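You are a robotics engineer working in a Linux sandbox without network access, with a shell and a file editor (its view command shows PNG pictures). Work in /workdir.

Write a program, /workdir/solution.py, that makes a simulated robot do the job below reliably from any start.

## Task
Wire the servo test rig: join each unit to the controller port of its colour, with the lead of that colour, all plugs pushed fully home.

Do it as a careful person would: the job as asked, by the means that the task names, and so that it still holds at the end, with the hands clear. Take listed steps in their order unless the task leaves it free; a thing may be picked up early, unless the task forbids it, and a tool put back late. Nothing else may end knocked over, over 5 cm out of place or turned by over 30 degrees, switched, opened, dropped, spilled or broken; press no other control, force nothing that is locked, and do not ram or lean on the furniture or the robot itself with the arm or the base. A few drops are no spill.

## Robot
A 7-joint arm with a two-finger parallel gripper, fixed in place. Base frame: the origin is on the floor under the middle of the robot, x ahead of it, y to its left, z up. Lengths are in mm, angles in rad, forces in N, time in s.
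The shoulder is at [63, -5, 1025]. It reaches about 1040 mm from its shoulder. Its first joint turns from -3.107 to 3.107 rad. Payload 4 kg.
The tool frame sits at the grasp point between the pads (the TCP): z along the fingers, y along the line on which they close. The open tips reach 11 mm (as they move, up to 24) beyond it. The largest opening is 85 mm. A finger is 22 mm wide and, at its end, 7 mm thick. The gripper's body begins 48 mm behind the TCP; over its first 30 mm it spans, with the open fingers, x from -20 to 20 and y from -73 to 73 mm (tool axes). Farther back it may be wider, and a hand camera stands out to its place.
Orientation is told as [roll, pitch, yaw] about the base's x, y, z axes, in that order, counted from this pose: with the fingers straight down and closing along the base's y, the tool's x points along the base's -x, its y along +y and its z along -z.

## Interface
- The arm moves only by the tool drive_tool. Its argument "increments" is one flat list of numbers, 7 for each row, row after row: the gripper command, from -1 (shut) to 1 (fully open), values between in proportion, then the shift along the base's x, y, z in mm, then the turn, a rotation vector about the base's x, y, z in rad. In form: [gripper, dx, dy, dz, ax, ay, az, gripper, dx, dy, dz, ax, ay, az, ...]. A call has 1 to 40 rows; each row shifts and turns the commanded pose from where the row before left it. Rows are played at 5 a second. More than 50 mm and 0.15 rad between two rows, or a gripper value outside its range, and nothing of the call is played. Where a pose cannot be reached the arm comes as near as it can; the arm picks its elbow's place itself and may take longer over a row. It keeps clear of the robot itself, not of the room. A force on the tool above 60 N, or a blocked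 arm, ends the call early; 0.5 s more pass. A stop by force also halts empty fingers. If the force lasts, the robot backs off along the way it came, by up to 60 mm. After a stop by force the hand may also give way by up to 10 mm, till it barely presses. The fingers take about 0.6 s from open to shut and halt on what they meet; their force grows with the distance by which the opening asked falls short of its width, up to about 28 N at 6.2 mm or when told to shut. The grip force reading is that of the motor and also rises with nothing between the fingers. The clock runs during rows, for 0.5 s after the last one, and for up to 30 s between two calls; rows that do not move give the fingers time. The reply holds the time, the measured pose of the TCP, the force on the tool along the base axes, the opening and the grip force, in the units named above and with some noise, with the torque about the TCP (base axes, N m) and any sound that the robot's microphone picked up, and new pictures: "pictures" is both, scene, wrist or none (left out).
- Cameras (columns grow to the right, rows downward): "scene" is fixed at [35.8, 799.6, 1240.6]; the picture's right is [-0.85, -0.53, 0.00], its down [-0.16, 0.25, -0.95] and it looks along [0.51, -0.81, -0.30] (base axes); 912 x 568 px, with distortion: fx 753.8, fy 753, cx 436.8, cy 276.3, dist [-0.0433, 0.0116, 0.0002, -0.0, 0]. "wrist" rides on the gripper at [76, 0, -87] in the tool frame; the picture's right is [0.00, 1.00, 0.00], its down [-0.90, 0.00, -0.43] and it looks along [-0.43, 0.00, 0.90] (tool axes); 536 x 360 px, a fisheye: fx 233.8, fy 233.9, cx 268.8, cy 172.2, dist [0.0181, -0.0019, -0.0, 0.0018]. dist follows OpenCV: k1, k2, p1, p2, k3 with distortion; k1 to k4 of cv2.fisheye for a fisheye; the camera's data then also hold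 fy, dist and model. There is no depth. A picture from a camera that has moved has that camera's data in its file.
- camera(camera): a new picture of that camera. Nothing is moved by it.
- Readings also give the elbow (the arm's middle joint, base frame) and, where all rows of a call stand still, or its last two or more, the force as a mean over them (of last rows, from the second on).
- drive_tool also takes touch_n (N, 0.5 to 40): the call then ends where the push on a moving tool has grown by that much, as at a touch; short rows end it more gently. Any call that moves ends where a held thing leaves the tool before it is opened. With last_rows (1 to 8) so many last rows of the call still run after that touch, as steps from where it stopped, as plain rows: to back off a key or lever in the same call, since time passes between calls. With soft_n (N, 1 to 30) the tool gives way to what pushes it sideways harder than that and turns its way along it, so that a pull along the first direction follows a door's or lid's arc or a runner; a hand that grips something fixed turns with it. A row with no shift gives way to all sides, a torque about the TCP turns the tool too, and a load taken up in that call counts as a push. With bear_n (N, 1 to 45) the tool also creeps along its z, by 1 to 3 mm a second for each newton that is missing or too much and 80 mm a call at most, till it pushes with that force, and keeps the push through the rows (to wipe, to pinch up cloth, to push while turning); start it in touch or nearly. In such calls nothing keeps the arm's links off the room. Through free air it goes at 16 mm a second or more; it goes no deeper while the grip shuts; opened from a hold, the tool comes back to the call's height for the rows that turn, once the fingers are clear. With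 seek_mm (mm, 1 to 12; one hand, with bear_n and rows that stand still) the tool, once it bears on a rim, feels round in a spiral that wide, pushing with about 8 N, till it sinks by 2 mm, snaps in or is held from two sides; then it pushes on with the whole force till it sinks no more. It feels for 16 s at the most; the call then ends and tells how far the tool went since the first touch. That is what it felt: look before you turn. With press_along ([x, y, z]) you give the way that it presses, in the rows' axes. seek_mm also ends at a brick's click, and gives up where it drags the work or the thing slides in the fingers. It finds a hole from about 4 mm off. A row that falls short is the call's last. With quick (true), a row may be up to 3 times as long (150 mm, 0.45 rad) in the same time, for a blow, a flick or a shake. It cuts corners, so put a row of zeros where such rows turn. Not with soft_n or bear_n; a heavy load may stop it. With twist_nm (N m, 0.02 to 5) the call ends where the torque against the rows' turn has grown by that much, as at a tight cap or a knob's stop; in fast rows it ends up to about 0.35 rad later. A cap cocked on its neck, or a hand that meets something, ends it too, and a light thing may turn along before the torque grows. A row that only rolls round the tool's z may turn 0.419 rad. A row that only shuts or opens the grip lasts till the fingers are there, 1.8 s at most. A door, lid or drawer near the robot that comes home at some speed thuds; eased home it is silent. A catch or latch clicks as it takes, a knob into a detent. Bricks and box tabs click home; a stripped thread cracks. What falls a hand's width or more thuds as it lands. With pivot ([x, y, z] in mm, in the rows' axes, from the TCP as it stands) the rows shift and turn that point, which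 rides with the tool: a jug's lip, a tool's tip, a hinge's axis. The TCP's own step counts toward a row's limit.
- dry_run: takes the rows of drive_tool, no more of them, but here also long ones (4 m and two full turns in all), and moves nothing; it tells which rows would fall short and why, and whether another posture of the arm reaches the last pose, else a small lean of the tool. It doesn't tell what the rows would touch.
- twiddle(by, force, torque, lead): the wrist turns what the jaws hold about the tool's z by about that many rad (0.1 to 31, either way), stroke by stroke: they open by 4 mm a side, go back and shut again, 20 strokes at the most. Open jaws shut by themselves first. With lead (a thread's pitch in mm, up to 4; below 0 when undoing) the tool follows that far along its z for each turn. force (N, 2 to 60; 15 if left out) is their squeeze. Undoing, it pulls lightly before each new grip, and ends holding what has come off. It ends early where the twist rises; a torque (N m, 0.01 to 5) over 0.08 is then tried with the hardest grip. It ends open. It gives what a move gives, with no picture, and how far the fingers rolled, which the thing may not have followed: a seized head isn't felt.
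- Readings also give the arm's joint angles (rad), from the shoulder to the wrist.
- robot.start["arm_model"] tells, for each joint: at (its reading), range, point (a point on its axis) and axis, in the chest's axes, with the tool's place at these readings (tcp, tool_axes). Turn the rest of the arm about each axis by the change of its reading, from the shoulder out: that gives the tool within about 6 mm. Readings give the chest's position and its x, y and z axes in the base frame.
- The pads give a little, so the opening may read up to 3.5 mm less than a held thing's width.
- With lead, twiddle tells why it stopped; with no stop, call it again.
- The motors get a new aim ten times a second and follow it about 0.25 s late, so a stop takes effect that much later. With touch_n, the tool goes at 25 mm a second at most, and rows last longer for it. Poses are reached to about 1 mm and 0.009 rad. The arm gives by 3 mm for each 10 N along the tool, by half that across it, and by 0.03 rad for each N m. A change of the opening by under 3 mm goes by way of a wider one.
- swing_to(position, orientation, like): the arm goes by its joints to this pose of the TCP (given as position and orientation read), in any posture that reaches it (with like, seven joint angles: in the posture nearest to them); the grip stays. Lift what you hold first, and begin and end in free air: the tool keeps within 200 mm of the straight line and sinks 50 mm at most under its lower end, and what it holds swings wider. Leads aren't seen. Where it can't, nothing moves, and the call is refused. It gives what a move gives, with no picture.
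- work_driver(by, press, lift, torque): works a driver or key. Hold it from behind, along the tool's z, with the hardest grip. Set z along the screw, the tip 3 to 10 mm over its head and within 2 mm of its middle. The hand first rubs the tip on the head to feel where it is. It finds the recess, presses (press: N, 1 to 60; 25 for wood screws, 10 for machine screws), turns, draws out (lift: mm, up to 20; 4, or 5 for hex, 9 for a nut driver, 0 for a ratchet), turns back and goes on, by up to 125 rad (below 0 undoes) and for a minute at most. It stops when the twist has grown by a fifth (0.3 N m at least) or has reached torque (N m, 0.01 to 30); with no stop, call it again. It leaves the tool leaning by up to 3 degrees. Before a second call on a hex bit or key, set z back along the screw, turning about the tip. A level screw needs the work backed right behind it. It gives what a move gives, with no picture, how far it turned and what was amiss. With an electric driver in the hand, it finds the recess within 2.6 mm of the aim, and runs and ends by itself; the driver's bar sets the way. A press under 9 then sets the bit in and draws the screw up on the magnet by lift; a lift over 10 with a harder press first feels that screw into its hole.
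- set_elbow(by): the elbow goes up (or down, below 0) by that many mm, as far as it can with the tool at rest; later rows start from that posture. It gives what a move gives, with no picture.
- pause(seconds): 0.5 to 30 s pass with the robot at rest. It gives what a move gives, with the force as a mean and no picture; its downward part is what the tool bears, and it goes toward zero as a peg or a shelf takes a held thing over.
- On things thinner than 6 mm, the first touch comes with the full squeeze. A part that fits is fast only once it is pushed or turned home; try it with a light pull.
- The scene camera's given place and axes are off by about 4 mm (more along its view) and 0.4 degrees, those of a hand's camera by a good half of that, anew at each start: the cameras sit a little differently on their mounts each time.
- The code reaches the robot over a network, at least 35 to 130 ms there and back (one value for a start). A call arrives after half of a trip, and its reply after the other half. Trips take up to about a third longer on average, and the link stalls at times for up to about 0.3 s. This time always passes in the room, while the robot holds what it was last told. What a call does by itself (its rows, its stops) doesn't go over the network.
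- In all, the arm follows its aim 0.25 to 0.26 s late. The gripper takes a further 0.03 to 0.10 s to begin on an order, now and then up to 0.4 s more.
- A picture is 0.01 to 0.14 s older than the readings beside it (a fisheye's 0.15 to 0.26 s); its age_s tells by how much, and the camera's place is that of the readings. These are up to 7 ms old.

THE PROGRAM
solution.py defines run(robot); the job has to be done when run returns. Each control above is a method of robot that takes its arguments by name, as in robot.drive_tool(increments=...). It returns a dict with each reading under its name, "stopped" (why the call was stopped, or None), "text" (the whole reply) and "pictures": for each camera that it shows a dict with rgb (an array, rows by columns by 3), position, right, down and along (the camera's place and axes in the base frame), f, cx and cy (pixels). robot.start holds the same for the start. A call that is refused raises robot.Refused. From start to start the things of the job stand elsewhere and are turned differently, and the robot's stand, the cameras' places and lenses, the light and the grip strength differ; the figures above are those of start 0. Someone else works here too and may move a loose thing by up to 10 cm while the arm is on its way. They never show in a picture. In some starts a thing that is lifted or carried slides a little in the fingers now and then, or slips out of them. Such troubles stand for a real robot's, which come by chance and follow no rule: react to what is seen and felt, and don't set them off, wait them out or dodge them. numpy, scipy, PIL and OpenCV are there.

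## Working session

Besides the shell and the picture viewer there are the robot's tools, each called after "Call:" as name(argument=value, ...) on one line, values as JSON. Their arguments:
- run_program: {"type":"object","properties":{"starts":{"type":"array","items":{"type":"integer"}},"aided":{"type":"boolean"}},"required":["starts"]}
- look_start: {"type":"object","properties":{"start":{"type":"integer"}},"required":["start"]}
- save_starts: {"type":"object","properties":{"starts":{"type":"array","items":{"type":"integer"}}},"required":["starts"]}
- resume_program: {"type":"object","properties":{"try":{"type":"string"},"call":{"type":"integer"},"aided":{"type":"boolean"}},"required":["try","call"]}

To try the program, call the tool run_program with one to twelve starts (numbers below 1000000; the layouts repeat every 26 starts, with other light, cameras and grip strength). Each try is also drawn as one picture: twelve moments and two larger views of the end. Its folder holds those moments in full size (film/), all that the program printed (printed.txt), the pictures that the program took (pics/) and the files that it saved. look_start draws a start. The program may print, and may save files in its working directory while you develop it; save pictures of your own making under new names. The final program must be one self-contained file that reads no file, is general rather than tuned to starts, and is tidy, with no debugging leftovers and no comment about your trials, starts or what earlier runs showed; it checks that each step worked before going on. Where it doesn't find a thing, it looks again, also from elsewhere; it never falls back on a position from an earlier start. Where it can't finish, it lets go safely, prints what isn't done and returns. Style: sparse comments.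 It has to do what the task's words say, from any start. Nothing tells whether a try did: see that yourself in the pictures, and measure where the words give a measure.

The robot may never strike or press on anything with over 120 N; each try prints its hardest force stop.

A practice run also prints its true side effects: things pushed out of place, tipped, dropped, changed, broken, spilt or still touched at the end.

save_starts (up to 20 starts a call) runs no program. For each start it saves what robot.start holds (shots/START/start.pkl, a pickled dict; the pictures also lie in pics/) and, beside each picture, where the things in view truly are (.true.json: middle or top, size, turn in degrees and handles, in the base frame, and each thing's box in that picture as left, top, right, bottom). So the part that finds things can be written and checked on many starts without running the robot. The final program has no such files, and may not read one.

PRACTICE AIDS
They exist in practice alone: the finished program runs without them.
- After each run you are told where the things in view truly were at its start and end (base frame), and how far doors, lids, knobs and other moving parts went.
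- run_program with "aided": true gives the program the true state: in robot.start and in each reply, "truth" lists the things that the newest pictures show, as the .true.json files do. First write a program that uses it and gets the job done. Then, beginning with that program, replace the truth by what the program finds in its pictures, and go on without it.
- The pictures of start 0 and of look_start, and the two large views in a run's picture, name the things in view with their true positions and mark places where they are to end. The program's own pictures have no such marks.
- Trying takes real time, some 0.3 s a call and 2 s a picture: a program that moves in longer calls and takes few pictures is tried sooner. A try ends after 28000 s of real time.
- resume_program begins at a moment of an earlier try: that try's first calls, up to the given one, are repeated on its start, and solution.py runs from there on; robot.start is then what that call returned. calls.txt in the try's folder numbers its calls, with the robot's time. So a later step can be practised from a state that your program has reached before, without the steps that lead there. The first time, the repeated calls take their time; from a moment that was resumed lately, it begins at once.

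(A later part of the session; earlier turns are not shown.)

```bash
cd /workdir/dev; sed -n 1,420p p3.py
```

```text
def seated_plug(rig, key, gap=0.0):
    socket = rig.sockets[key]
    corners = [socket + x * PATCH_SIZE[0] / 2 * rig.left + z * PATCH_SIZE[1] / 2 * UP for x in (-1, 1) for z in (-1, 1)]
    return Plug(key[0], socket - (BODY_LENGTH[key[0]] / 2 + gap) * rig.inward, rig.yaw, backdrop=np.array(corners))


def plug_gap(views, rig, key):
    """How far the plug in a socket stands off its face; None if the socket is empty."""
    views = sorted(views, key=lambda view: np.linalg.norm(view.place - rig.sockets[key]))[:3]
    out, across = np.meshgrid(np.arange(17.0, 28.0), np.arange(-3.0, 4.0))
    points = rig.sockets[key] - out[..., None] * rig.inward + across[..., None] * rig.left
    if agreed_colours(views, points)[key[0]].mean() < 0.55:
        return None
    plug = fit_plug(seated_plug(rig, key, 2.0), views, slack=(30, 0.5, 0.01, 0.01, 0.001, 0.001))
    return None if plug is None else float(rig.local(plug.middle)[1] - BODY_LENGTH[key[0]] / 2)


def find_cords(views, rig, plugs, around=None):
    """For each colour, points on its lead, in the air or on the bench."""
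    side, out = np.meshgrid(np.arange(-520.0, 520.0, 2.0), np.arange(-20.0, 190.0, 2.0))
    keep = (out > 7) | (np.abs(side) > BOARD_HALF_LENGTH)
    if around is not None:
        keep &= np.linalg.norm(rig.point(side, out, 0.0) - around, axis=-1) < 90
    grid = rig.point(side[keep][:, None], out[keep][:, None], np.arange(2.0, 31.0, 4.0))
    amounts = [agreed_colours(views, part, 420) for part in np.array_split(grid, 1 + len(grid) // 20000)]
    cords = {}
    for colour in HUES:
        points = grid[np.vstack([part[colour] for part in amounts]) > (0.25 if colour == "blue" else 0.5)]
        for plug in plugs:
            if plug.colour == colour:
                x, y, _ = ((points - plug.middle) @ plug.axes).T
                points = np.vstack([points[(np.abs(x) > 32) | (np.abs(y) > 18)], plug.skin()])
        cords[colour] = points
    return cords


@dataclass
class Stock:
    """What one round of pictures shows before the rig."""
    views: list
    loose: list
    seated: list
    cords: dict

    def others(self, plug):
        return np.vstack([points for colour, points in self.cords.items() if colour != plug.colour])


@dataclass
class Grasp:
    position: np.ndarray
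    axes: np.ndarray
    opening: float
    lean: float
    room: float
    back_out: np.ndarray


def hand_room(position, axes, opening, points):
    """How far the points are from being under the hand."""
    x, y, z = ((points + UP - position) @ axes).T
    deep, wide = hand_size(opening, FINGER_TIP - z)
    return np.max([np.abs(x) - deep, np.abs(y) - wide, z - FINGER_TIP], 0).min(initial=99)


def plan_grasp(arm, rig, plug, stock, socket=None, offsets=(-2.0, 0.5, -5.0, -8.0)):
    """The way to take a lying plug that leaves the hand the most room, or None."""
    own = stock.cords[plug.colour]
    x, y, _ = ((own - plug.middle) @ plug.axes).T
    cords = np.vstack([stock.others(plug), own[(np.abs(y) > 18) | (x > 36)]])
    cords = cords[np.linalg.norm(cords - plug.middle, axis=1) < 110]
    solids = np.vstack([np.zeros((0, 3))] + [other.skin() for other in stock.seated]
                       + [other.skin() for other in stock.loose if other.colour != plug.colour])
    x, y, z = ((cords - plug.middle) @ plug.axes).T
    width, front = BODY_WIDTH[plug.colour], BODY_LENGTH[plug.colour] / 2 + PIN_LENGTH[plug.colour] + 6

    # With something over its front, the plug is drawn back along the bench before it is lifted.
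    over = (z > 6) & (np.abs(y) < width / 2 + 3) & (x > 0)
    back_out = (x[over].min(initial=front) - front) * heading(plug.yaw)

    # Each way: offset along the plug, play of the fingers, roll, lean and height of the tips over the bench.
    ways = list(product(offsets, (11.0, 7.0), (0, 0.08, -0.08, 0.16, -0.16, 0.24, -0.24), (0.15, 0.0, 0.28), [0.8]))
    if socket is not None:
        ways += product(offsets, [7.0], [0], [0.0], [4.3])
    best, best_worth = None, -np.inf
    for offset, play, roll, lean, floor in ways:
        cost = (0.12 * abs(offset - offsets[0]) + 0.3 * (11 - play) + 5 * abs(lean - 0.15)
                + abs(roll) * (30 if plug.colour == "blue" else 10))
        if 5 - cost < best_worth:
            continue
        axes = turned(plug.yaw, plug.rise, roll) @ tool_axes(0.0, lean)
        position = plug.along(offset) - GRIP_DEPTH * axes[:, 2]
        outline = position + hand_outline(width + play) @ axes.T
        lift = max(rig.bench + floor - outline[:, 2].min(), 0.0)
        position, outline = position + lift * UP, outline + lift * UP
        stretch = arm.stretch(position + 20 * UP, axes)
        if socket is not None:
            stretch = max(stretch, arm.stretch(socket - 12 * rig.inward + 20 * UP, tool_axes(rig.yaw, lean)))
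        from_rig = min(rig.room(outline), rig.room(outline + back_out))
        room = min(hand_room(position, axes, width + play, cords), from_rig - 1)
        if floor > 4 and room < -1.5:
            # Tips that stay higher than a cord is thick only press it down; it must not get between them.
            pinched = (np.abs(x - offset) < 12) & (np.abs(y) < (width + play) / 2 + 1) & (z > 2)
            room = room if pinched.any() else -1.5
        worth = min(room, 5) - cost - 1.2 * lift - 0.3 * max(stretch - REACH, 0)
        if (worth > best_worth and lift < 2.8 and room >= -1.5 and from_rig > 0.5 and stretch < REACH + 15
                and hand_room(position, axes, width + play, solids) > 0):
            best, best_worth = Grasp(position, axes, width + play, lean, room, back_out), worth
    return best


def openness(plug, points):
    """How far the points keep from where the fingers take a plug, and from the way up of its pin."""
    x, y, _ = ((points - plug.middle) @ turned(plug.yaw)).T
    at_grip = np.maximum(np.abs(x + 2) - 12, np.abs(y) - 20)
    at_pin = np.maximum(np.abs(x - 20) - 10, np.abs(y) - 8)
    return np.minimum(at_grip, at_pin + 6).min(initial=99)


def trace_cord(plug, cord, steps):
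    """Follows a cord away from its plug in steps of 10 mm: (point, heading back to the plug, whether seen there)."""
    point, yaw = plug.along(-20), plug.yaw
    for _ in range(steps):
        near = cord[np.linalg.norm((cord - point + 10 * heading(yaw))[:, :2], axis=1) < 7]
        if len(near):
            back = point - near.mean(0)
            yaw += np.clip(wrap(np.arctan2(back[1], back[0]) - yaw), -0.5, 0.5)
        point = point - 10 * heading(yaw)
        yield point, yaw, len(near) > 0


def plan_tow(arm, rig, plug, stock):
    """A grasp on a plug's lead and a shift along the bench that bring the plug into the open, or None."""
    spots = [(plug.along(by), plug.yaw) for by in (0, 14, -16)]
    spots += [(np.r_[point[:2], rig.bench + 5], yaw)
              for point, yaw, seen in trace_cord(plug, stock.cords[plug.colour], 16) if seen]
    others = stock.others(plug)
    raised = others[rig.local(others)[:, 2] > 12]
    anchors = [other.middle for other in stock.seated if other.colour == plug.colour]
    best, best_worth = None, -np.inf
    for point, yaw in spots:
        facing = rig.yaw + wrap(2 * (yaw - rig.yaw)) / 2
        grasp = plan_grasp(arm, rig, Plug(plug.colour, point, facing), stock, offsets=(0.0,))
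        if grasp is None or grasp.room < 0.5:
            continue
        distance = np.linalg.norm(point - plug.middle)
        outline = grasp.position + hand_outline(grasp.opening) @ grasp.axes.T
        for turn, length in product(np.arange(-4, 4) * np.pi / 4 if distance < 50 else (-0.4, 0, 0.4), (20, 35, 50, 65)):
            shift = -length * heading(yaw + turn)
            moved = replace(plug, middle=plug.middle + (shift if distance < 50 else -length * heading(plug.yaw)))
            side, out, _ = rig.local(moved.middle)
            room = min(openness(moved, others), rig.room(moved.skin()) - 22, 150 - out, 480 - abs(side), 12)
            swept = min(hand_room(grasp.position + part * shift, grasp.axes, 6.0, raised) for part in (0.3, 0.65, 1))
            strain = sum(abs(np.linalg.norm(moved.middle - anchor) - min(np.linalg.norm(plug.middle - anchor), 215))
                         for anchor in anchors)
            worth = room + min(grasp.room, 5) - 0.06 * length - 0.04 * distance - 0.08 * strain
            if worth > best_worth and swept > 0 and rig.room(outline + shift) > 1 and rig.local(point + shift)[1] < 155:
                best, best_worth = (grasp, shift), worth
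    return best


def bezier(*knots):
    t = np.linspace(0, 1, 60)[:, None]
    return sum(weight * knot for weight, knot in
               zip(((1 - t) ** 3, 3 * t * (1 - t) ** 2, 3 * t * t * (1 - t), t ** 3), knots))


def forecast(rig, colour, loose, free, cord):
    """For each further stage of a lead: roughly where it will lie, and the plug and socket that come next."""
    side_of = {end: rig.local(rig.sockets[colour, end])[0] for end in ("port", "unit")}
    seated = [seated_plug(rig, (colour, end)).skin() for end in side_of]
    outward = np.sign(side_of["unit"] - side_of["port"])
    loose = sorted(loose, key=lambda plug: outward * rig.local(plug.middle)[0])
    if len(loose) < len(free) and loose and outward * (rig.local(loose[0].middle)[0] - side_of["unit"]) > 0:
        free = free[1:]
    stages = [(cord, plug, key) for plug, key in zip(loose[:1], free)]
    if len(loose) == 2:
        side, out, _ = rig.local(loose[1].middle)
        plug = Plug(colour, rig.point(side_of["port"] + outward * min(abs(side - side_of["port"]), 225),
                                      out + 0.25 * (118 - out), AXIS_HEIGHT),
                    rig.yaw + outward * (np.pi / 2 - 0.75 * (118 - out) / 130))
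        arc = bezier(rig.point(side_of["port"], 36, 0), rig.point(side_of["port"], 125, 0), plug.along(-130),
                     plug.along(-22))
        stages.append((np.vstack([arc, plug.skin(), seated[0]]), plug, free[1]))
    bulge = 245 - 0.66 * abs(side_of["unit"] - side_of["port"])
    loop = bezier(*(rig.point(side_of[end], out, 0) for end, out in
                    (("port", 36), ("port", bulge), ("unit", bulge), ("unit", 36))))
    return stages + [(np.vstack([loop, *seated]) if stages else cord, None, None)]


def rank_steps(rig, stock, free):
    """Next (plug, socket) pairs, first those after which the fewest plugs will lie under other leads."""
    leads = [forecast(rig, colour, [plug for plug in stock.loose if plug.colour == colour],
                      [key for key in free if key[0] == colour], stock.cords[colour]) for colour in HUES]

    @lru_cache(None)
    def hindrance(k, stage, other, other_stage):
        _, plug, key = leads[k][stage]
        points = leads[other][other_stage][0]
        way = np.linspace(plug.middle, rig.sockets[key] - 55 * rig.inward, 25)[:, None, :2]
        crossed = other_stage > 0 and stage == 0 and (np.linalg.norm(way - points[:, :2], axis=2) < 5).any()
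        return np.logaddexp(0, 1 - openness(plug, points) / 4) + 0.5 * crossed

    @lru_cache(None)
    def options(state):
        found = []
        for k, stage in enumerate(state):
            if leads[k][stage][1] is not None:
                cost = sum(hindrance(k, stage, j, state[j]) for j in range(len(leads)) if j != k)
                later = options(state[:k] + (stage + 1,) + state[k + 1:])
                found.append((cost + (later[0][0] if later else 0.0), k))
        return sorted(found)

    return [leads[k][0][1:] for _, k in options((0,) * len(leads))]


@dataclass
class Held:
    """A plug in the fingers: its middle in the tool frame, and the lean at which it is level."""
    colour: str
    middle: np.ndarray
    lean: float

    def plug(self, arm):
        axes = arm.axes @ tool_axes(0.0, self.lean).T
        roll, fall, yaw = Rotation.from_matrix(axes).as_euler("xyz")
        return Plug(self.colour, arm.position + arm.axes @ self.middle, yaw, -fall, roll)


class Wiring:
    # Poses of the hand for pictures: side, out and height in the rig's frame, yaw and lean.
    SURVEY = [(215, 45, 125, 0.0, 0.45), (190, 45, 115, -0.7, 0.15), (75, 35, 120, 0.6, 0.4), (0, 75, 115, 0.0, 0.0),
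              (-75, 35, 120, -0.6, 0.4), (-190, 45, 115, 0.7, 0.15), (-215, 45, 125, 0.0, 0.45)]
    LOOKS = [(-300, 35, 130, 0.0, 0.1), (-150, 140, 130, 0.0, 0.35), (0, 35, 130, 0.0, 0.1),
             (150, 140, 130, 0.0, 0.35), (300, 35, 130, 0.0, 0.1)]

    def __init__(self, robot):
        self.arm = Arm(robot)
        self.mount = np.zeros(6)
        self.rig = None
        self.gaps = {}
        self.failures = dict.fromkeys(HUES, 0)

    def snap(self, position, axes, opening=85.0):
        arm = self.arm
        if not arm.go(arm.within_reach(position, axes), axes, opening=opening, rest=2, pictures="wrist"):
            raise Trouble(f"the hand was stopped: {arm.reply['stopped']}")
        return View(arm.picture(), self.mount, opening)

    def tour(self, poses, shift=0.0):
        rig = self.rig
        if rig.local(self.arm.position)[0] * poses[0][0] < 0:
            poses = poses[::-1]
        views = []
        for side, out, height, yaw, lean in poses:
            views.append(self.snap(rig.point(side + shift, out, height), tool_axes(rig.yaw + yaw, lean)))
            self.arm.settle(tolerance=6)
        return views

    def find_rig(self):
        for x, y, lean in ((560, 40, 0.45), (520, -60, 0.55), (560, 150, 0.3), (480, 0, 0.3)):
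            views = [self.snap([x, y + by, 1090], tool_axes(0.0, lean)) for by in (-70, 70)]
            self.rig, score = find_controller(views, Rig([660, y, 880], 0.0), (220, 160, 45))
            if score > 0.4:
                return
        raise Trouble("the rig is not found")

    def survey(self):
        for shift in (0.0, 25.0, -25.0):
            views = self.tour(self.SURVEY, shift)
            rig, score = find_controller(views[2:5], self.rig, (24, 24, 15), np.arange(-2, 3) * 0.06)
            try:
                if score > 0.4:
                    self.rig, self.mount = calibrate(views, rig)
                    self.rig, self.mount = calibrate(views, self.rig, self.feel_bench(views))
                    return
            except Trouble as trouble:
                print(trouble)
                self.withdraw()
        raise Trouble("the sockets could not be measured")

    def feel_bench(self, views):
        """Touches the bench at a clear spot and returns its height."""
        arm, rig = self.arm, self.rig
        cords = np.vstack(list(find_cords(views, rig, []).values()))
        spots = [rig.point(side, out, 0.0) for side in range(-180, 181, 20) for out in range(60, 141, 10)]
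        spot = max(spots, key=lambda spot: np.linalg.norm((cords - spot)[:, :2], axis=1).min(initial=999))
        axes = tool_axes(rig.yaw, 0.15)
        contact = spot - FINGER_TIP * axes[:, 2]
        arm.follow([(contact + 100 * UP, axes), (contact + 22 * UP, axes)], opening=13.0, rest=1)
        missed = arm.go(contact + 7 * UP, step=3.0, touch_n=3) and arm.go(contact - 5 * UP, step=1.0, touch_n=2.5)
        bench = (arm.position + hand_outline(13.0) @ arm.axes.T)[:, 2].min()
        self.withdraw()
        if missed or abs(bench - rig.bench) > 3:
            raise Trouble("the bench is not felt where it is seen")
        return bench

    def withdraw(self):
        """Straight up from wherever the hand is."""
        arm = self.arm
        arm.go(arm.aim + max(self.rig.bench + SAFE_HEIGHT - arm.aim[2], 0) * UP, step=30)

    def stand_clear(self):
        arm = self.arm
        if self.rig is not None:
            self.withdraw()
            arm.go(arm.aim + 80 * UP - 100 * self.rig.inward)

    def look(self, shift):
        """Takes stock of the sockets, the loose plugs and the cords."""
        arm, rig = self.arm, self.rig
        if abs(arm.joints[4]) > 3.0 or arm.joints[5] > -0.3:
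            arm.take_posture()
        views = self.tour(self.LOOKS, shift)
        self.gaps = {key: plug_gap(views, rig, key) for key in rig.sockets}
        count = {colour: sum(self.gaps[colour, end] is None for end in ("port", "unit")) for colour in HUES}
        loose = find_loose_plugs(views, rig, count)
        seated = [seated_plug(rig, key, gap) for key, gap in self.gaps.items() if gap is not None]
        return Stock(views, loose, seated, find_cords(views, rig, loose))

    def inspect(self, plug, views):
        """Measures a loose plug from close above; returns it and the views that show it."""
        arm = self.arm
        axes = tool_axes(plug.yaw, 0.15)
        above = plug.middle - GRIP_DEPTH * axes[:, 2] + 48 * UP
        while self.rig.room(above + hand_outline(24.0) @ axes.T) < 6:
            above -= 4 * self.rig.inward
        arm.go(arm.within_reach(above + 55 * UP, axes), axes, opening=24.0)
        close = self.snap(above, axes, 24.0)
        views = [view for view in views if np.linalg.norm(view.place - plug.middle) < 340]
        rough = fit_plug(plug, [close], slack=(30, 30, 0.01, 1.0, 0.001, 0.001), rounds=(10, 6))
        if rough is None or rough.misfit > 0.3:
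            raise Trouble(f"the {plug.colour} plug is not where it was seen")
        fine = fit_plug(rough, views + [close], rounds=(4,))
        if fine is None or fine.misfit > 0.33:
            raise Trouble(f"the views of the {plug.colour} plug do not agree")
        if abs(fine.rise) < 0.11 and self.rig.local(fine.middle)[2] < AXIS_HEIGHT + 3:
            fine = fit_plug(rough, [close], slack=(30, 30, 0.01, 1.0, 0.001, 0.001), rounds=(4,)) or rough
        return fine, views + [close]

    def see_held(self, held):
        """Where along its own axis the held plug shows, counted from where it should be."""
        expected = held.plug(self.arm)
        seen = fit_plug(expected, [View(self.arm.picture(), self.mount)], slack=(30, 3, 0.01, 0.01, 0.001, 0.001),
                        rounds=(10, 6, 4))
        if seen is None or seen.misfit > 0.3:
            return None
        return float((seen.middle - expected.middle) @ expected.axes[:, 0])

    def close_on(self, grasp):
        arm = self.arm
        arm.follow([(np.r_[grasp.position[:2], arm.aim[2]], grasp.axes), (grasp.position + 36 * UP, grasp.axes)],
                   opening=grasp.opening, step=30, rest=1)
        arm.settle(np.array([0, 0, GRIP_DEPTH]), tolerance=0.8)
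        if not arm.go(grasp.position, step=3.6, rest=1, touch_n=4) and arm.position[2] > grasp.position[2] + 1.5:
            raise Trouble("something is in the way of the fingers")
        arm.grip(0.0, rest=4, pictures="wrist")

    def take(self, plug, grasp):
        arm = self.arm
        self.close_on(grasp)
        if abs(arm.width - BODY_WIDTH[plug.colour]) > 1.5:
            raise Trouble(f"the fingers have not got the {plug.colour} plug alone: {arm.width:.1f} mm")
        held = Held(plug.colour, arm.axes.T @ (plug.middle - arm.position) * [1, 0, 1], grasp.lean)
        off = self.see_held(held)
        if off is None or abs(off) > 3:
            raise Trouble(f"the {plug.colour} plug does not sit right in the fingers")
        held.middle += tool_axes(0.0, held.lean).T @ [off, 0, 0]
        return held

    def hand_for(self, held, key, out, up=0.0):
        """The hand's pose that holds the plug's body that far before a socket."""
        axes = tool_axes(self.rig.yaw, held.lean)
        return seated_plug(self.rig, key, out).middle + up * UP - axes @ held.middle, axes

    def carry(self, held, grasp, key):
        arm, rig = self.arm, self.rig
        stand_off = PIN_LENGTH[held.colour] + 24
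        path = [(arm.aim + 3 * UP + by * grasp.back_out, arm.aim_axes) for by in (0, 1) if grasp.back_out.any()]
        lifted = arm.aim + grasp.back_out + (CARRY_HEIGHT - AXIS_HEIGHT) * UP
        clear = lifted - max(55 - rig.local(lifted)[1], 0) * rig.inward
        path += [(lifted, arm.aim_axes), (clear, arm.aim_axes),
                 self.hand_for(held, key, stand_off, CARRY_HEIGHT - SOCKET_HEIGHT), self.hand_for(held, key, stand_off)]
        if not arm.follow(path, step=16, turn=0.11, rest=2, pictures="wrist"):
            raise Trouble(f"the {held.colour} plug is not carried to its socket: {arm.reply['stopped']}")
        off = self.see_held(held)
        if off is None or abs(off) > 3 or abs(arm.width - BODY_WIDTH[held.colour]) > 1.5:
            raise Trouble(f"the {held.colour} plug has slipped")
        held.middle += tool_axes(0.0, held.lean).T @ [off, 0, 0]

    def gap(self, held):
        return self.rig.local(held.plug(self.arm).middle)[1] - BODY_LENGTH[held.colour] / 2

    def push(self, limit, bias, enough=lambda: False):
        """Pushes toward the rig until the force reaches the limit, giving way sideways."""
        arm, inward = self.arm, self.rig.inward
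        for _ in range(14):
            force = arm.force - bias
            along = -force @ inward
            if along > limit - 1 or enough():
                return
            step = np.clip((limit - along) / NEWTONS_PER_MM, 1.5, 5.0)
            if not arm.go(arm.aim + step * inward + 0.2 * (force + along * inward), step=2.5, rest=2):
                raise Trouble(f"the push was stopped: {arm.reply['stopped']}")

    def insert(self, held, key):
        arm, pin = self.arm, PIN_LENGTH[held.colour]
        tip = held.middle + tool_axes(0.0, held.lean).T @ [BODY_LENGTH[held.colour] / 2 + pin, 0, 0]
        for up in (0.0, 2.5, -2.5, 5.0, -5.0):
            arm.go(*self.hand_for(held, key, pin + 4, up), step=10, rest=1)
            arm.settle(tip)
            arm.grip(0.0)
            bias = arm.force
            self.push(9.0, bias, lambda: self.gap(held) < pin - 3)
            if self.gap(held) < pin - 3:
                self.push(HOME_FORCE, bias)
                break
            arm.go(arm.aim + (self.gap(held) - pin - 10) * self.rig.inward, step=5)
```

```bash
cd /workdir/dev; sed -n 421,1000p p3.py
```

```text
        else:
            raise Trouble(f"the {held.colour} plug does not find its socket")
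        gap = self.gap(held)
        if gap > 2:
            self.let_go(held.colour)
            raise Trouble(f"the {held.colour} plug stops {gap:.1f} mm short")

    def let_go(self, colour):
        arm = self.arm
        arm.go(arm.position, step=5)
        if arm.opening == 0:
            arm.grip(BODY_WIDTH[colour] + 9, rest=3)
        arm.go(arm.aim + 25 * UP, step=12)
        self.withdraw()

    def put_back(self, grasp):
        """Lowers a carried plug to where it was taken from."""
        arm = self.arm
        spot = grasp.position + grasp.back_out
        over = spot + (CARRY_HEIGHT - AXIS_HEIGHT) * UP
        if arm.opening == 0 and arm.position[2] > spot[2] + 10 and arm.width > 2:
            arm.follow([(np.r_[arm.aim[:2], over[2]], arm.aim_axes), (over, grasp.axes), (spot + 18 * UP, grasp.axes)],
                       step=16, turn=0.11)
            arm.go(spot + UP, step=3.0, touch_n=3)

    def connect(self, plug, grasp, key):
        try:
            held = self.take(plug, grasp)
            self.carry(held, grasp, key)
            self.insert(held, key)
        except Trouble:
            self.put_back(grasp)
            raise
        finally:
            self.let_go(plug.colour)

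    def tow(self, plug, stock):
        """Drags a plug that can't be taken into the open, by its cord if need be. Returns whether there was a way."""
        arm, rig = self.arm, self.rig
        plan = plan_tow(arm, rig, plug, stock)
        if plan is None:
            return False
        grasp, shift = plan
        print(f"moving the {plug.colour} plug into the open")
        lift = 7 if openness(plug, stock.others(plug)) < 0 else 18
        yaw = wrap(plug.yaw - rig.yaw)
        axes = turned(np.clip(yaw, -2.0, 2.0) - yaw) @ grasp.axes
        try:
            self.close_on(grasp)
            if arm.width < 1:
                raise Trouble(f"the fingers have missed the {plug.colour} lead")
            end = grasp.position + shift
            arm.follow([(grasp.position + lift * UP, grasp.axes), (end + lift * UP, axes), (end + 2 * UP, axes)],
                       step=5, touch_n=5)
        finally:
            self.let_go(plug.colour)
        return True

    def press_home(self, key):
        arm = self.arm
        held = Held(key[0], np.array([0.0, 0.0, GRIP_DEPTH]) + tool_axes(0.0, 0.15).T @ [3, 0, 0], 0.15)
        position, axes = self.hand_for(held, key, self.gaps[key])
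        arm.follow([(position + 80 * UP, axes), (position + 18 * UP, axes)], opening=BODY_WIDTH[key[0]] + 9, rest=1)
        arm.settle(held.middle)
        if arm.go(position, step=3.0, rest=2, touch_n=4):
            bias = arm.force
            arm.grip(0.0, rest=4)
            self.push(HOME_FORCE, bias)
        self.let_go(key[0])

    def next_step(self, stock):
        arm, rig = self.arm, self.rig
        for plug, key in rank_steps(rig, stock, [key for key, gap in self.gaps.items() if gap is None]):
            self.failures[plug.colour] += 1
            takeable = self.failures[plug.colour] % 3 and abs(wrap(plug.yaw - rig.yaw)) < 2.5
            if takeable and plan_grasp(arm, rig, plug, stock, rig.sockets[key]):
                others = [other for other in stock.loose if other is not plug]
                plug, views = self.inspect(plug, stock.views)
                close = replace(stock, cords=find_cords(views, rig, others, plug.middle))
                grasp = plan_grasp(arm, rig, plug, close, rig.sockets[key])
                if grasp is not None:
                    self.connect(plug, grasp, key)
                    self.failures[plug.colour] = 0
                    return
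                self.withdraw()
            if self.tow(plug, stock):
                return

        # A plug that shows nowhere is looked for at the far end of its cord.
        for seated in stock.seated:
            if not any(other.colour == seated.colour and other is not seated for other in stock.seated + stock.loose):
                self.failures[seated.colour] += 1
                *_, (point, yaw, _) = trace_cord(seated, stock.cords[seated.colour], 26)
                plug = Plug(seated.colour, np.r_[point[:2], rig.bench + AXIS_HEIGHT], wrap(yaw + np.pi))
                if self.failures[seated.colour] > 1 and self.tow(plug, stock):
                    return
        raise Trouble("no loose plug can be taken")

    def work(self):
        self.arm.take_posture()
        self.find_rig()
        self.survey()
        setbacks = 0
        for _ in range(30):
            try:
                stock = self.look((0.0, 40.0, -40.0)[setbacks % 3])
                proud = [key for key, gap in self.gaps.items() if gap is not None and gap > 2]
                if proud:
                    setbacks += 1
                    self.press_home(proud[0])
                elif None in self.gaps.values():
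                    self.next_step(stock)
                else:
                    return
            except Trouble as trouble:
                print(trouble)
                setbacks += 1
                self.withdraw()
        raise Trouble("too many setbacks")


def run(robot):
    wiring = Wiring(robot)
    try:
        wiring.work()
        print("All four leads are plugged in.")
    except (Trouble, robot.Refused) as trouble:
        left = [" ".join(key) for key, gap in wiring.gaps.items() if gap is None or gap > 2]
        print(f"Stopped: {trouble}. Not plugged home: {', '.join(left) or 'all sockets'}.")
    wiring.stand_clear()
```

```bash
cd /workdir/dev; cat dbg.py ld.py mv.py ed.py build.sh mont.py
```

```text
# ---------------- development logging ----------------
import pickle, time
np.set_printoptions(precision=1, suppress=True, linewidth=200)
_log = open('log.txt', 'w'); _D = []; _W = [None]
def L(*a): print(f"[{_W[0].arm.reply['time_s']:.0f}]", *a, file=_log, flush=True)
_print = print
def print(*a, **k):
    _print(*a, **k)
    if 'file' not in k: L('PRINT', *a)
def _truth():
    t = _W[0].arm.reply.get('truth') or []
    return [x for x in (t['things'] if isinstance(t, dict) else t) if 'plug' in x['name']]
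def _err(p):
    T = [t for t in _truth() if t['name'].startswith(p.colour)]
    if not T: return ''
    t = min(T, key=lambda t: np.linalg.norm(t['centre'] - p.middle))
    return f"err {p.axes.T @ (p.along((PIN_LENGTH[p.colour]-8)/2) - t['centre'])} yaw {(np.degrees(p.yaw)-t['yaw'])%180-90:.0f} tilt {t['tilt']}"
def _P(p):
    return None if p is None else f"{p.colour[0]}{np.round(_W[0].rig.local(p.middle)*[1,1,1],1)} y{np.degrees(p.yaw):.0f} r{np.degrees(p.rise):.0f} m{p.misfit:.2f}"
def _wrap(owner, name, after):
    f = owner[name] if isinstance(owner, dict) else getattr(owner, name)
    def g(*a, **k):
        r = f(*a, **k); after(r, *a, **k); return r
    owner.__setitem__(name, g) if isinstance(owner, dict) else setattr(owner, name, g)
def _save(kind, **k):
    _D.append(dict(kind=kind, t=_W[0].arm.reply['time_s'], **k)); pickle.dump(_D, open('D.pkl', 'wb'))
_G = globals()
_wrap(Wiring, '__init__', lambda r, s, robot: _W.__setitem__(0, s))
def _vinit(r, s, picture, *a):
    s.t = _W[0].arm.reply['time_s']; s.pic = picture; s.truth = _truth(); s.opening = a[1] if len(a) > 1 else 85
_wrap(View, '__init__', _vinit)
def _V(vs): return [dict(pic=v.pic, opening=v.opening, truth=v.truth, t=v.t) for v in vs]
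_wrap(_G, 'find_controller', lambda r, *a: L('controller', r[0].middle, round(float(r[1]), 2)))
def _cal(r, *a):
    L('cal', r[0].middle, round(r[0].yaw, 4), r[1][:3], a[2:])
    _save('cal', middle=r[0].middle, yaw=r[0].yaw, sockets=r[0].sockets, mount=r[1])
_wrap(_G, 'calibrate', _cal)
def _look(r, s, shift):
    L('LOOK gaps', {k[0][0] + k[1][0]: round(g, 1) for k, g in s.gaps.items() if g is not None}, 'q', np.round(s.arm.joints, 2).tolist())
    L('   loose', ' '.join(f"{p.colour[0]}({s.rig.local(p.middle)[0]:.0f},{s.rig.local(p.middle)[1]:.0f},{np.degrees(p.yaw):.0f})" for p in r.loose))
    _save('look', views=_V(r.views), loose=[vars(p) for p in r.loose], cords=r.cords, gaps=dict(s.gaps))
_wrap(Wiring, 'look', _look)
_fit = fit_plug; _last = []
def fit_plug(p, vs, **k):
    r = _fit(p, vs, **k); _last.append(r); return r
_insp = Wiring.inspect
def _inspect(s, plug, views):
    _last.clear()
    try:
        r = _insp(s, plug, views); _save('inspect', views=_V(r[1][-1:]), plug=vars(r[0])); return r
    finally: L('inspect', _P(plug), '->', [(_P(p), _err(p)) for p in _last[1:] or _last if p])
Wiring.inspect = _inspect
_wrap(_G, 'plan_grasp', lambda r, arm, rig, p, *a, **k: k or L('  grasp', _P(p), r and f"open {r.opening} lean {r.lean} room {r.room:.1f} back {np.linalg.norm(r.back_out):.0f} roll {(r.axes[2,1]):.2f} at {r.axes.T@(p.middle-r.position)}"))
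_wrap(_G, 'plan_tow', lambda r, arm, rig, p, st: L('  TOW', _P(p), r and (rig.local(r[0].position), 'room', round(r[0].room, 1), 'shift side,out', rig.local(rig.middle + r[1])[:2])))
_wrap(Wiring, 'close_on', lambda r, s, g: L('  closed', s.arm.width, s.arm.position - g.position))
def _seen(r, s, held):
    p = held.plug(s.arm)
    L('  held', held.middle, 'off', r and round(r, 1), 'misfit', _last[-1] and round(_last[-1].misfit, 2), _err(p), 'w', s.arm.width, 'F', s.arm.force, 'z', round(s.arm.position[2], 1))
    _save('held', pic=s.arm.picture(), p=s.arm.position, R=s.arm.axes, held=dict(vars(held), middle=held.middle.copy()), truth=_truth(), off=r)
_wrap(Wiring, 'see_held', _seen)
_held = [None]
_wrap(Wiring, 'hand_for', lambda r, s, held, key, *a: _held.__setitem__(0, (held, key)))
_push = Wiring.push
def _p(s, limit, bias, *e):
    tr = []; go = s.arm.go
    def g(*a, **k):
        r = go(*a, **k); tr.append(f"{s.gap(_held[0][0]):.1f}:" + ','.join(f'{v:.0f}' for v in s.arm.force - bias)); return r
    s.arm.go = g
    try: _push(s, limit, bias, *e)
    finally:
        del s.arm.go; h, key = _held[0]
        L('  push', key, ' '.join(tr), 'yz', (h.plug(s.arm).middle - s.rig.sockets[key])[1:])
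Wiring.push = _p
_wrap(Arm, '_read', lambda r, s, reply: _W[0] and (reply.get('stopped') or reply.get('sound')) and L('  STOP', reply.get('stopped'), reply.get('sound'), s.position, s.force))
import pickle,json,glob,numpy as np,cv2
from PIL import Image
from lib import *
from mont import mont
np.set_printoptions(precision=1,suppress=True,linewidth=170)
def pic(f):
    P=json.load(open(f[:-4]+'.json')); P['rgb']=np.array(Image.open(f).convert('RGB')); return P
def wrist(run): return [f for f in sorted(glob.glob(f'/workdir/runs/{run}/pics/*wrist.png'))]
def load(run):
    D=pickle.load(open(f'/workdir/runs/{run}/D.pkl','rb')); c=[d for d in D if d['kind']=='cal'][-1]
    rig=Rig(c['middle'],c['yaw']); rig.sockets=c['sockets']; return D,rig,c['mount']
def views(d,m): return [View(v['pic'],m,v['opening']) for v in d['views']]
C=dict(green=(0,160,0),yellow=(230,190,0),blue=(0,60,220),red=(220,0,0))
def plan(d,rig,k=1.0):
    im=np.full((int(215*k),int(1000*k),3),255,'u1')
    def px(P): l=rig.local(P); return np.stack([(500-l[...,0])*k,(l[...,1]+20)*k],-1).astype('i4')
    cv2.line(im,tuple(px(rig.point(-300,0,0)).tolist()),tuple(px(rig.point(300,0,0)).tolist()),(0,0,0))
    for c,P in d['cords'].items():
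        for p in px(P): cv2.circle(im,tuple(p.tolist()),int(k),C[c],-1)
    for p in d['loose']:
        p=Plug(**p); cv2.arrowedLine(im,tuple(px(p.along(-14)).tolist()),tuple(px(p.along(28)).tolist()),(0,0,0))
    cv2.putText(im,f"{d['t']:.0f}",(3,12),0,.45,(0,0,0)); im[-1]=0; im[:,-1]=0
    return im
class FakeArm:
    shoulder=np.array([63,0,1025.]); stretch=Arm.stretch
def stock(d,rig,m=None):
    return Stock(views(d,m) if m is not None else [],[Plug(**p) for p in d['loose']],[seated_plug(rig,k,g) for k,g in d['gaps'].items() if g is not None],d['cords'])
from ld import *
import sys,os
for r in sorted(glob.glob(f'/workdir/runs/{sys.argv[1]}_*')):
    r=os.path.basename(r); D,rig,m=load(r); prev=None; out=[]
    s=int(r.split('start')[1])%26
    T=json.load(open(glob.glob(f'/workdir/shots/{s}/pics/*scene.true.json')[0]))['things']
    prev=[(t['name'].split()[0],np.array(t['centre']),9) for t in T if 'plug' in t['name']]; pg={}
    for d in D:
        if d['kind']!='look': continue
        new=[k[0] for k,g in d['gaps'].items() if g is not None and pg.get(k) is None]; pg=d['gaps']
        for p in d['loose']:
            dist=min([np.linalg.norm(p['middle']-c) for n,c,_ in prev if n==p['colour']] or [999])
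            if dist>9 and p['colour'] not in new: out.append(f"t{d['t']:.0f} {p['colour']} {dist:.0f}")
        prev=[(p['colour'],p['middle'],0) for p in d['loose']]
    H=[d['off'] for d in D if d['kind']=='held']
    print(r,out,'offs',[None if h is None else round(h,1) for h in H if h is None or abs(h)>1.5])
def edit(f,*pairs):
    s=open('/workdir/dev/'+f).read()
    for a,b in zip(pairs[::2],pairs[1::2]):
        if isinstance(a,tuple):
            i=s.index(a[0]); j=s.index(a[1],i) if a[1] else len(s); s=s[:i]+b+s[j:]
        else:
            assert s.count(a)==1,(s.count(a),a); s=s.replace(a,b)
    open('/workdir/dev/'+f,'w').write(s)
cd /workdir/dev; cat p1.py p2.py p3.py > lib.py
if [ "$1" = final ]; then cp lib.py ../solution.py; else cat lib.py dbg.py $1 > ../solution.py; fi
python3 -m pyflakes lib.py 2>/dev/null; python3 -c "import lib"
import sys,pickle,numpy as np
from PIL import Image, ImageDraw
def load(f):
    if f.endswith('.pkl'): return Image.fromarray(pickle.load(open(f,'rb'))['pic']['rgb'])
    return Image.open(f).convert('RGB')
def mont(files,out,cols=3,scale=1,crop=None):
    ims=[load(f) if isinstance(f,str) else Image.fromarray(f) for f in files]
    if crop: ims=[i.crop(crop) for i in ims]
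    ims=[i.resize((int(i.width*scale),int(i.height*scale)),Image.BICUBIC) for i in ims]
    w=max(i.width for i in ims);h=max(i.height for i in ims)
    W=Image.new('RGB',(w*cols,h*((len(ims)+cols-1)//cols)))
    for k,i in enumerate(ims):
        if isinstance(files[k],str): ImageDraw.Draw(i).text((3,3),files[k][-28:],fill='yellow')
        W.paste(i,((k%cols)*w,(k//cols)*h))
    W.save(out)
if __name__=='__main__':
    crop=tuple(map(int,sys.argv[3].split(','))) if sys.argv[3]!='-' else None
    mont(sys.argv[4:],'/tmp/a.png',int(sys.argv[1]),float(sys.argv[2]),crop)
```

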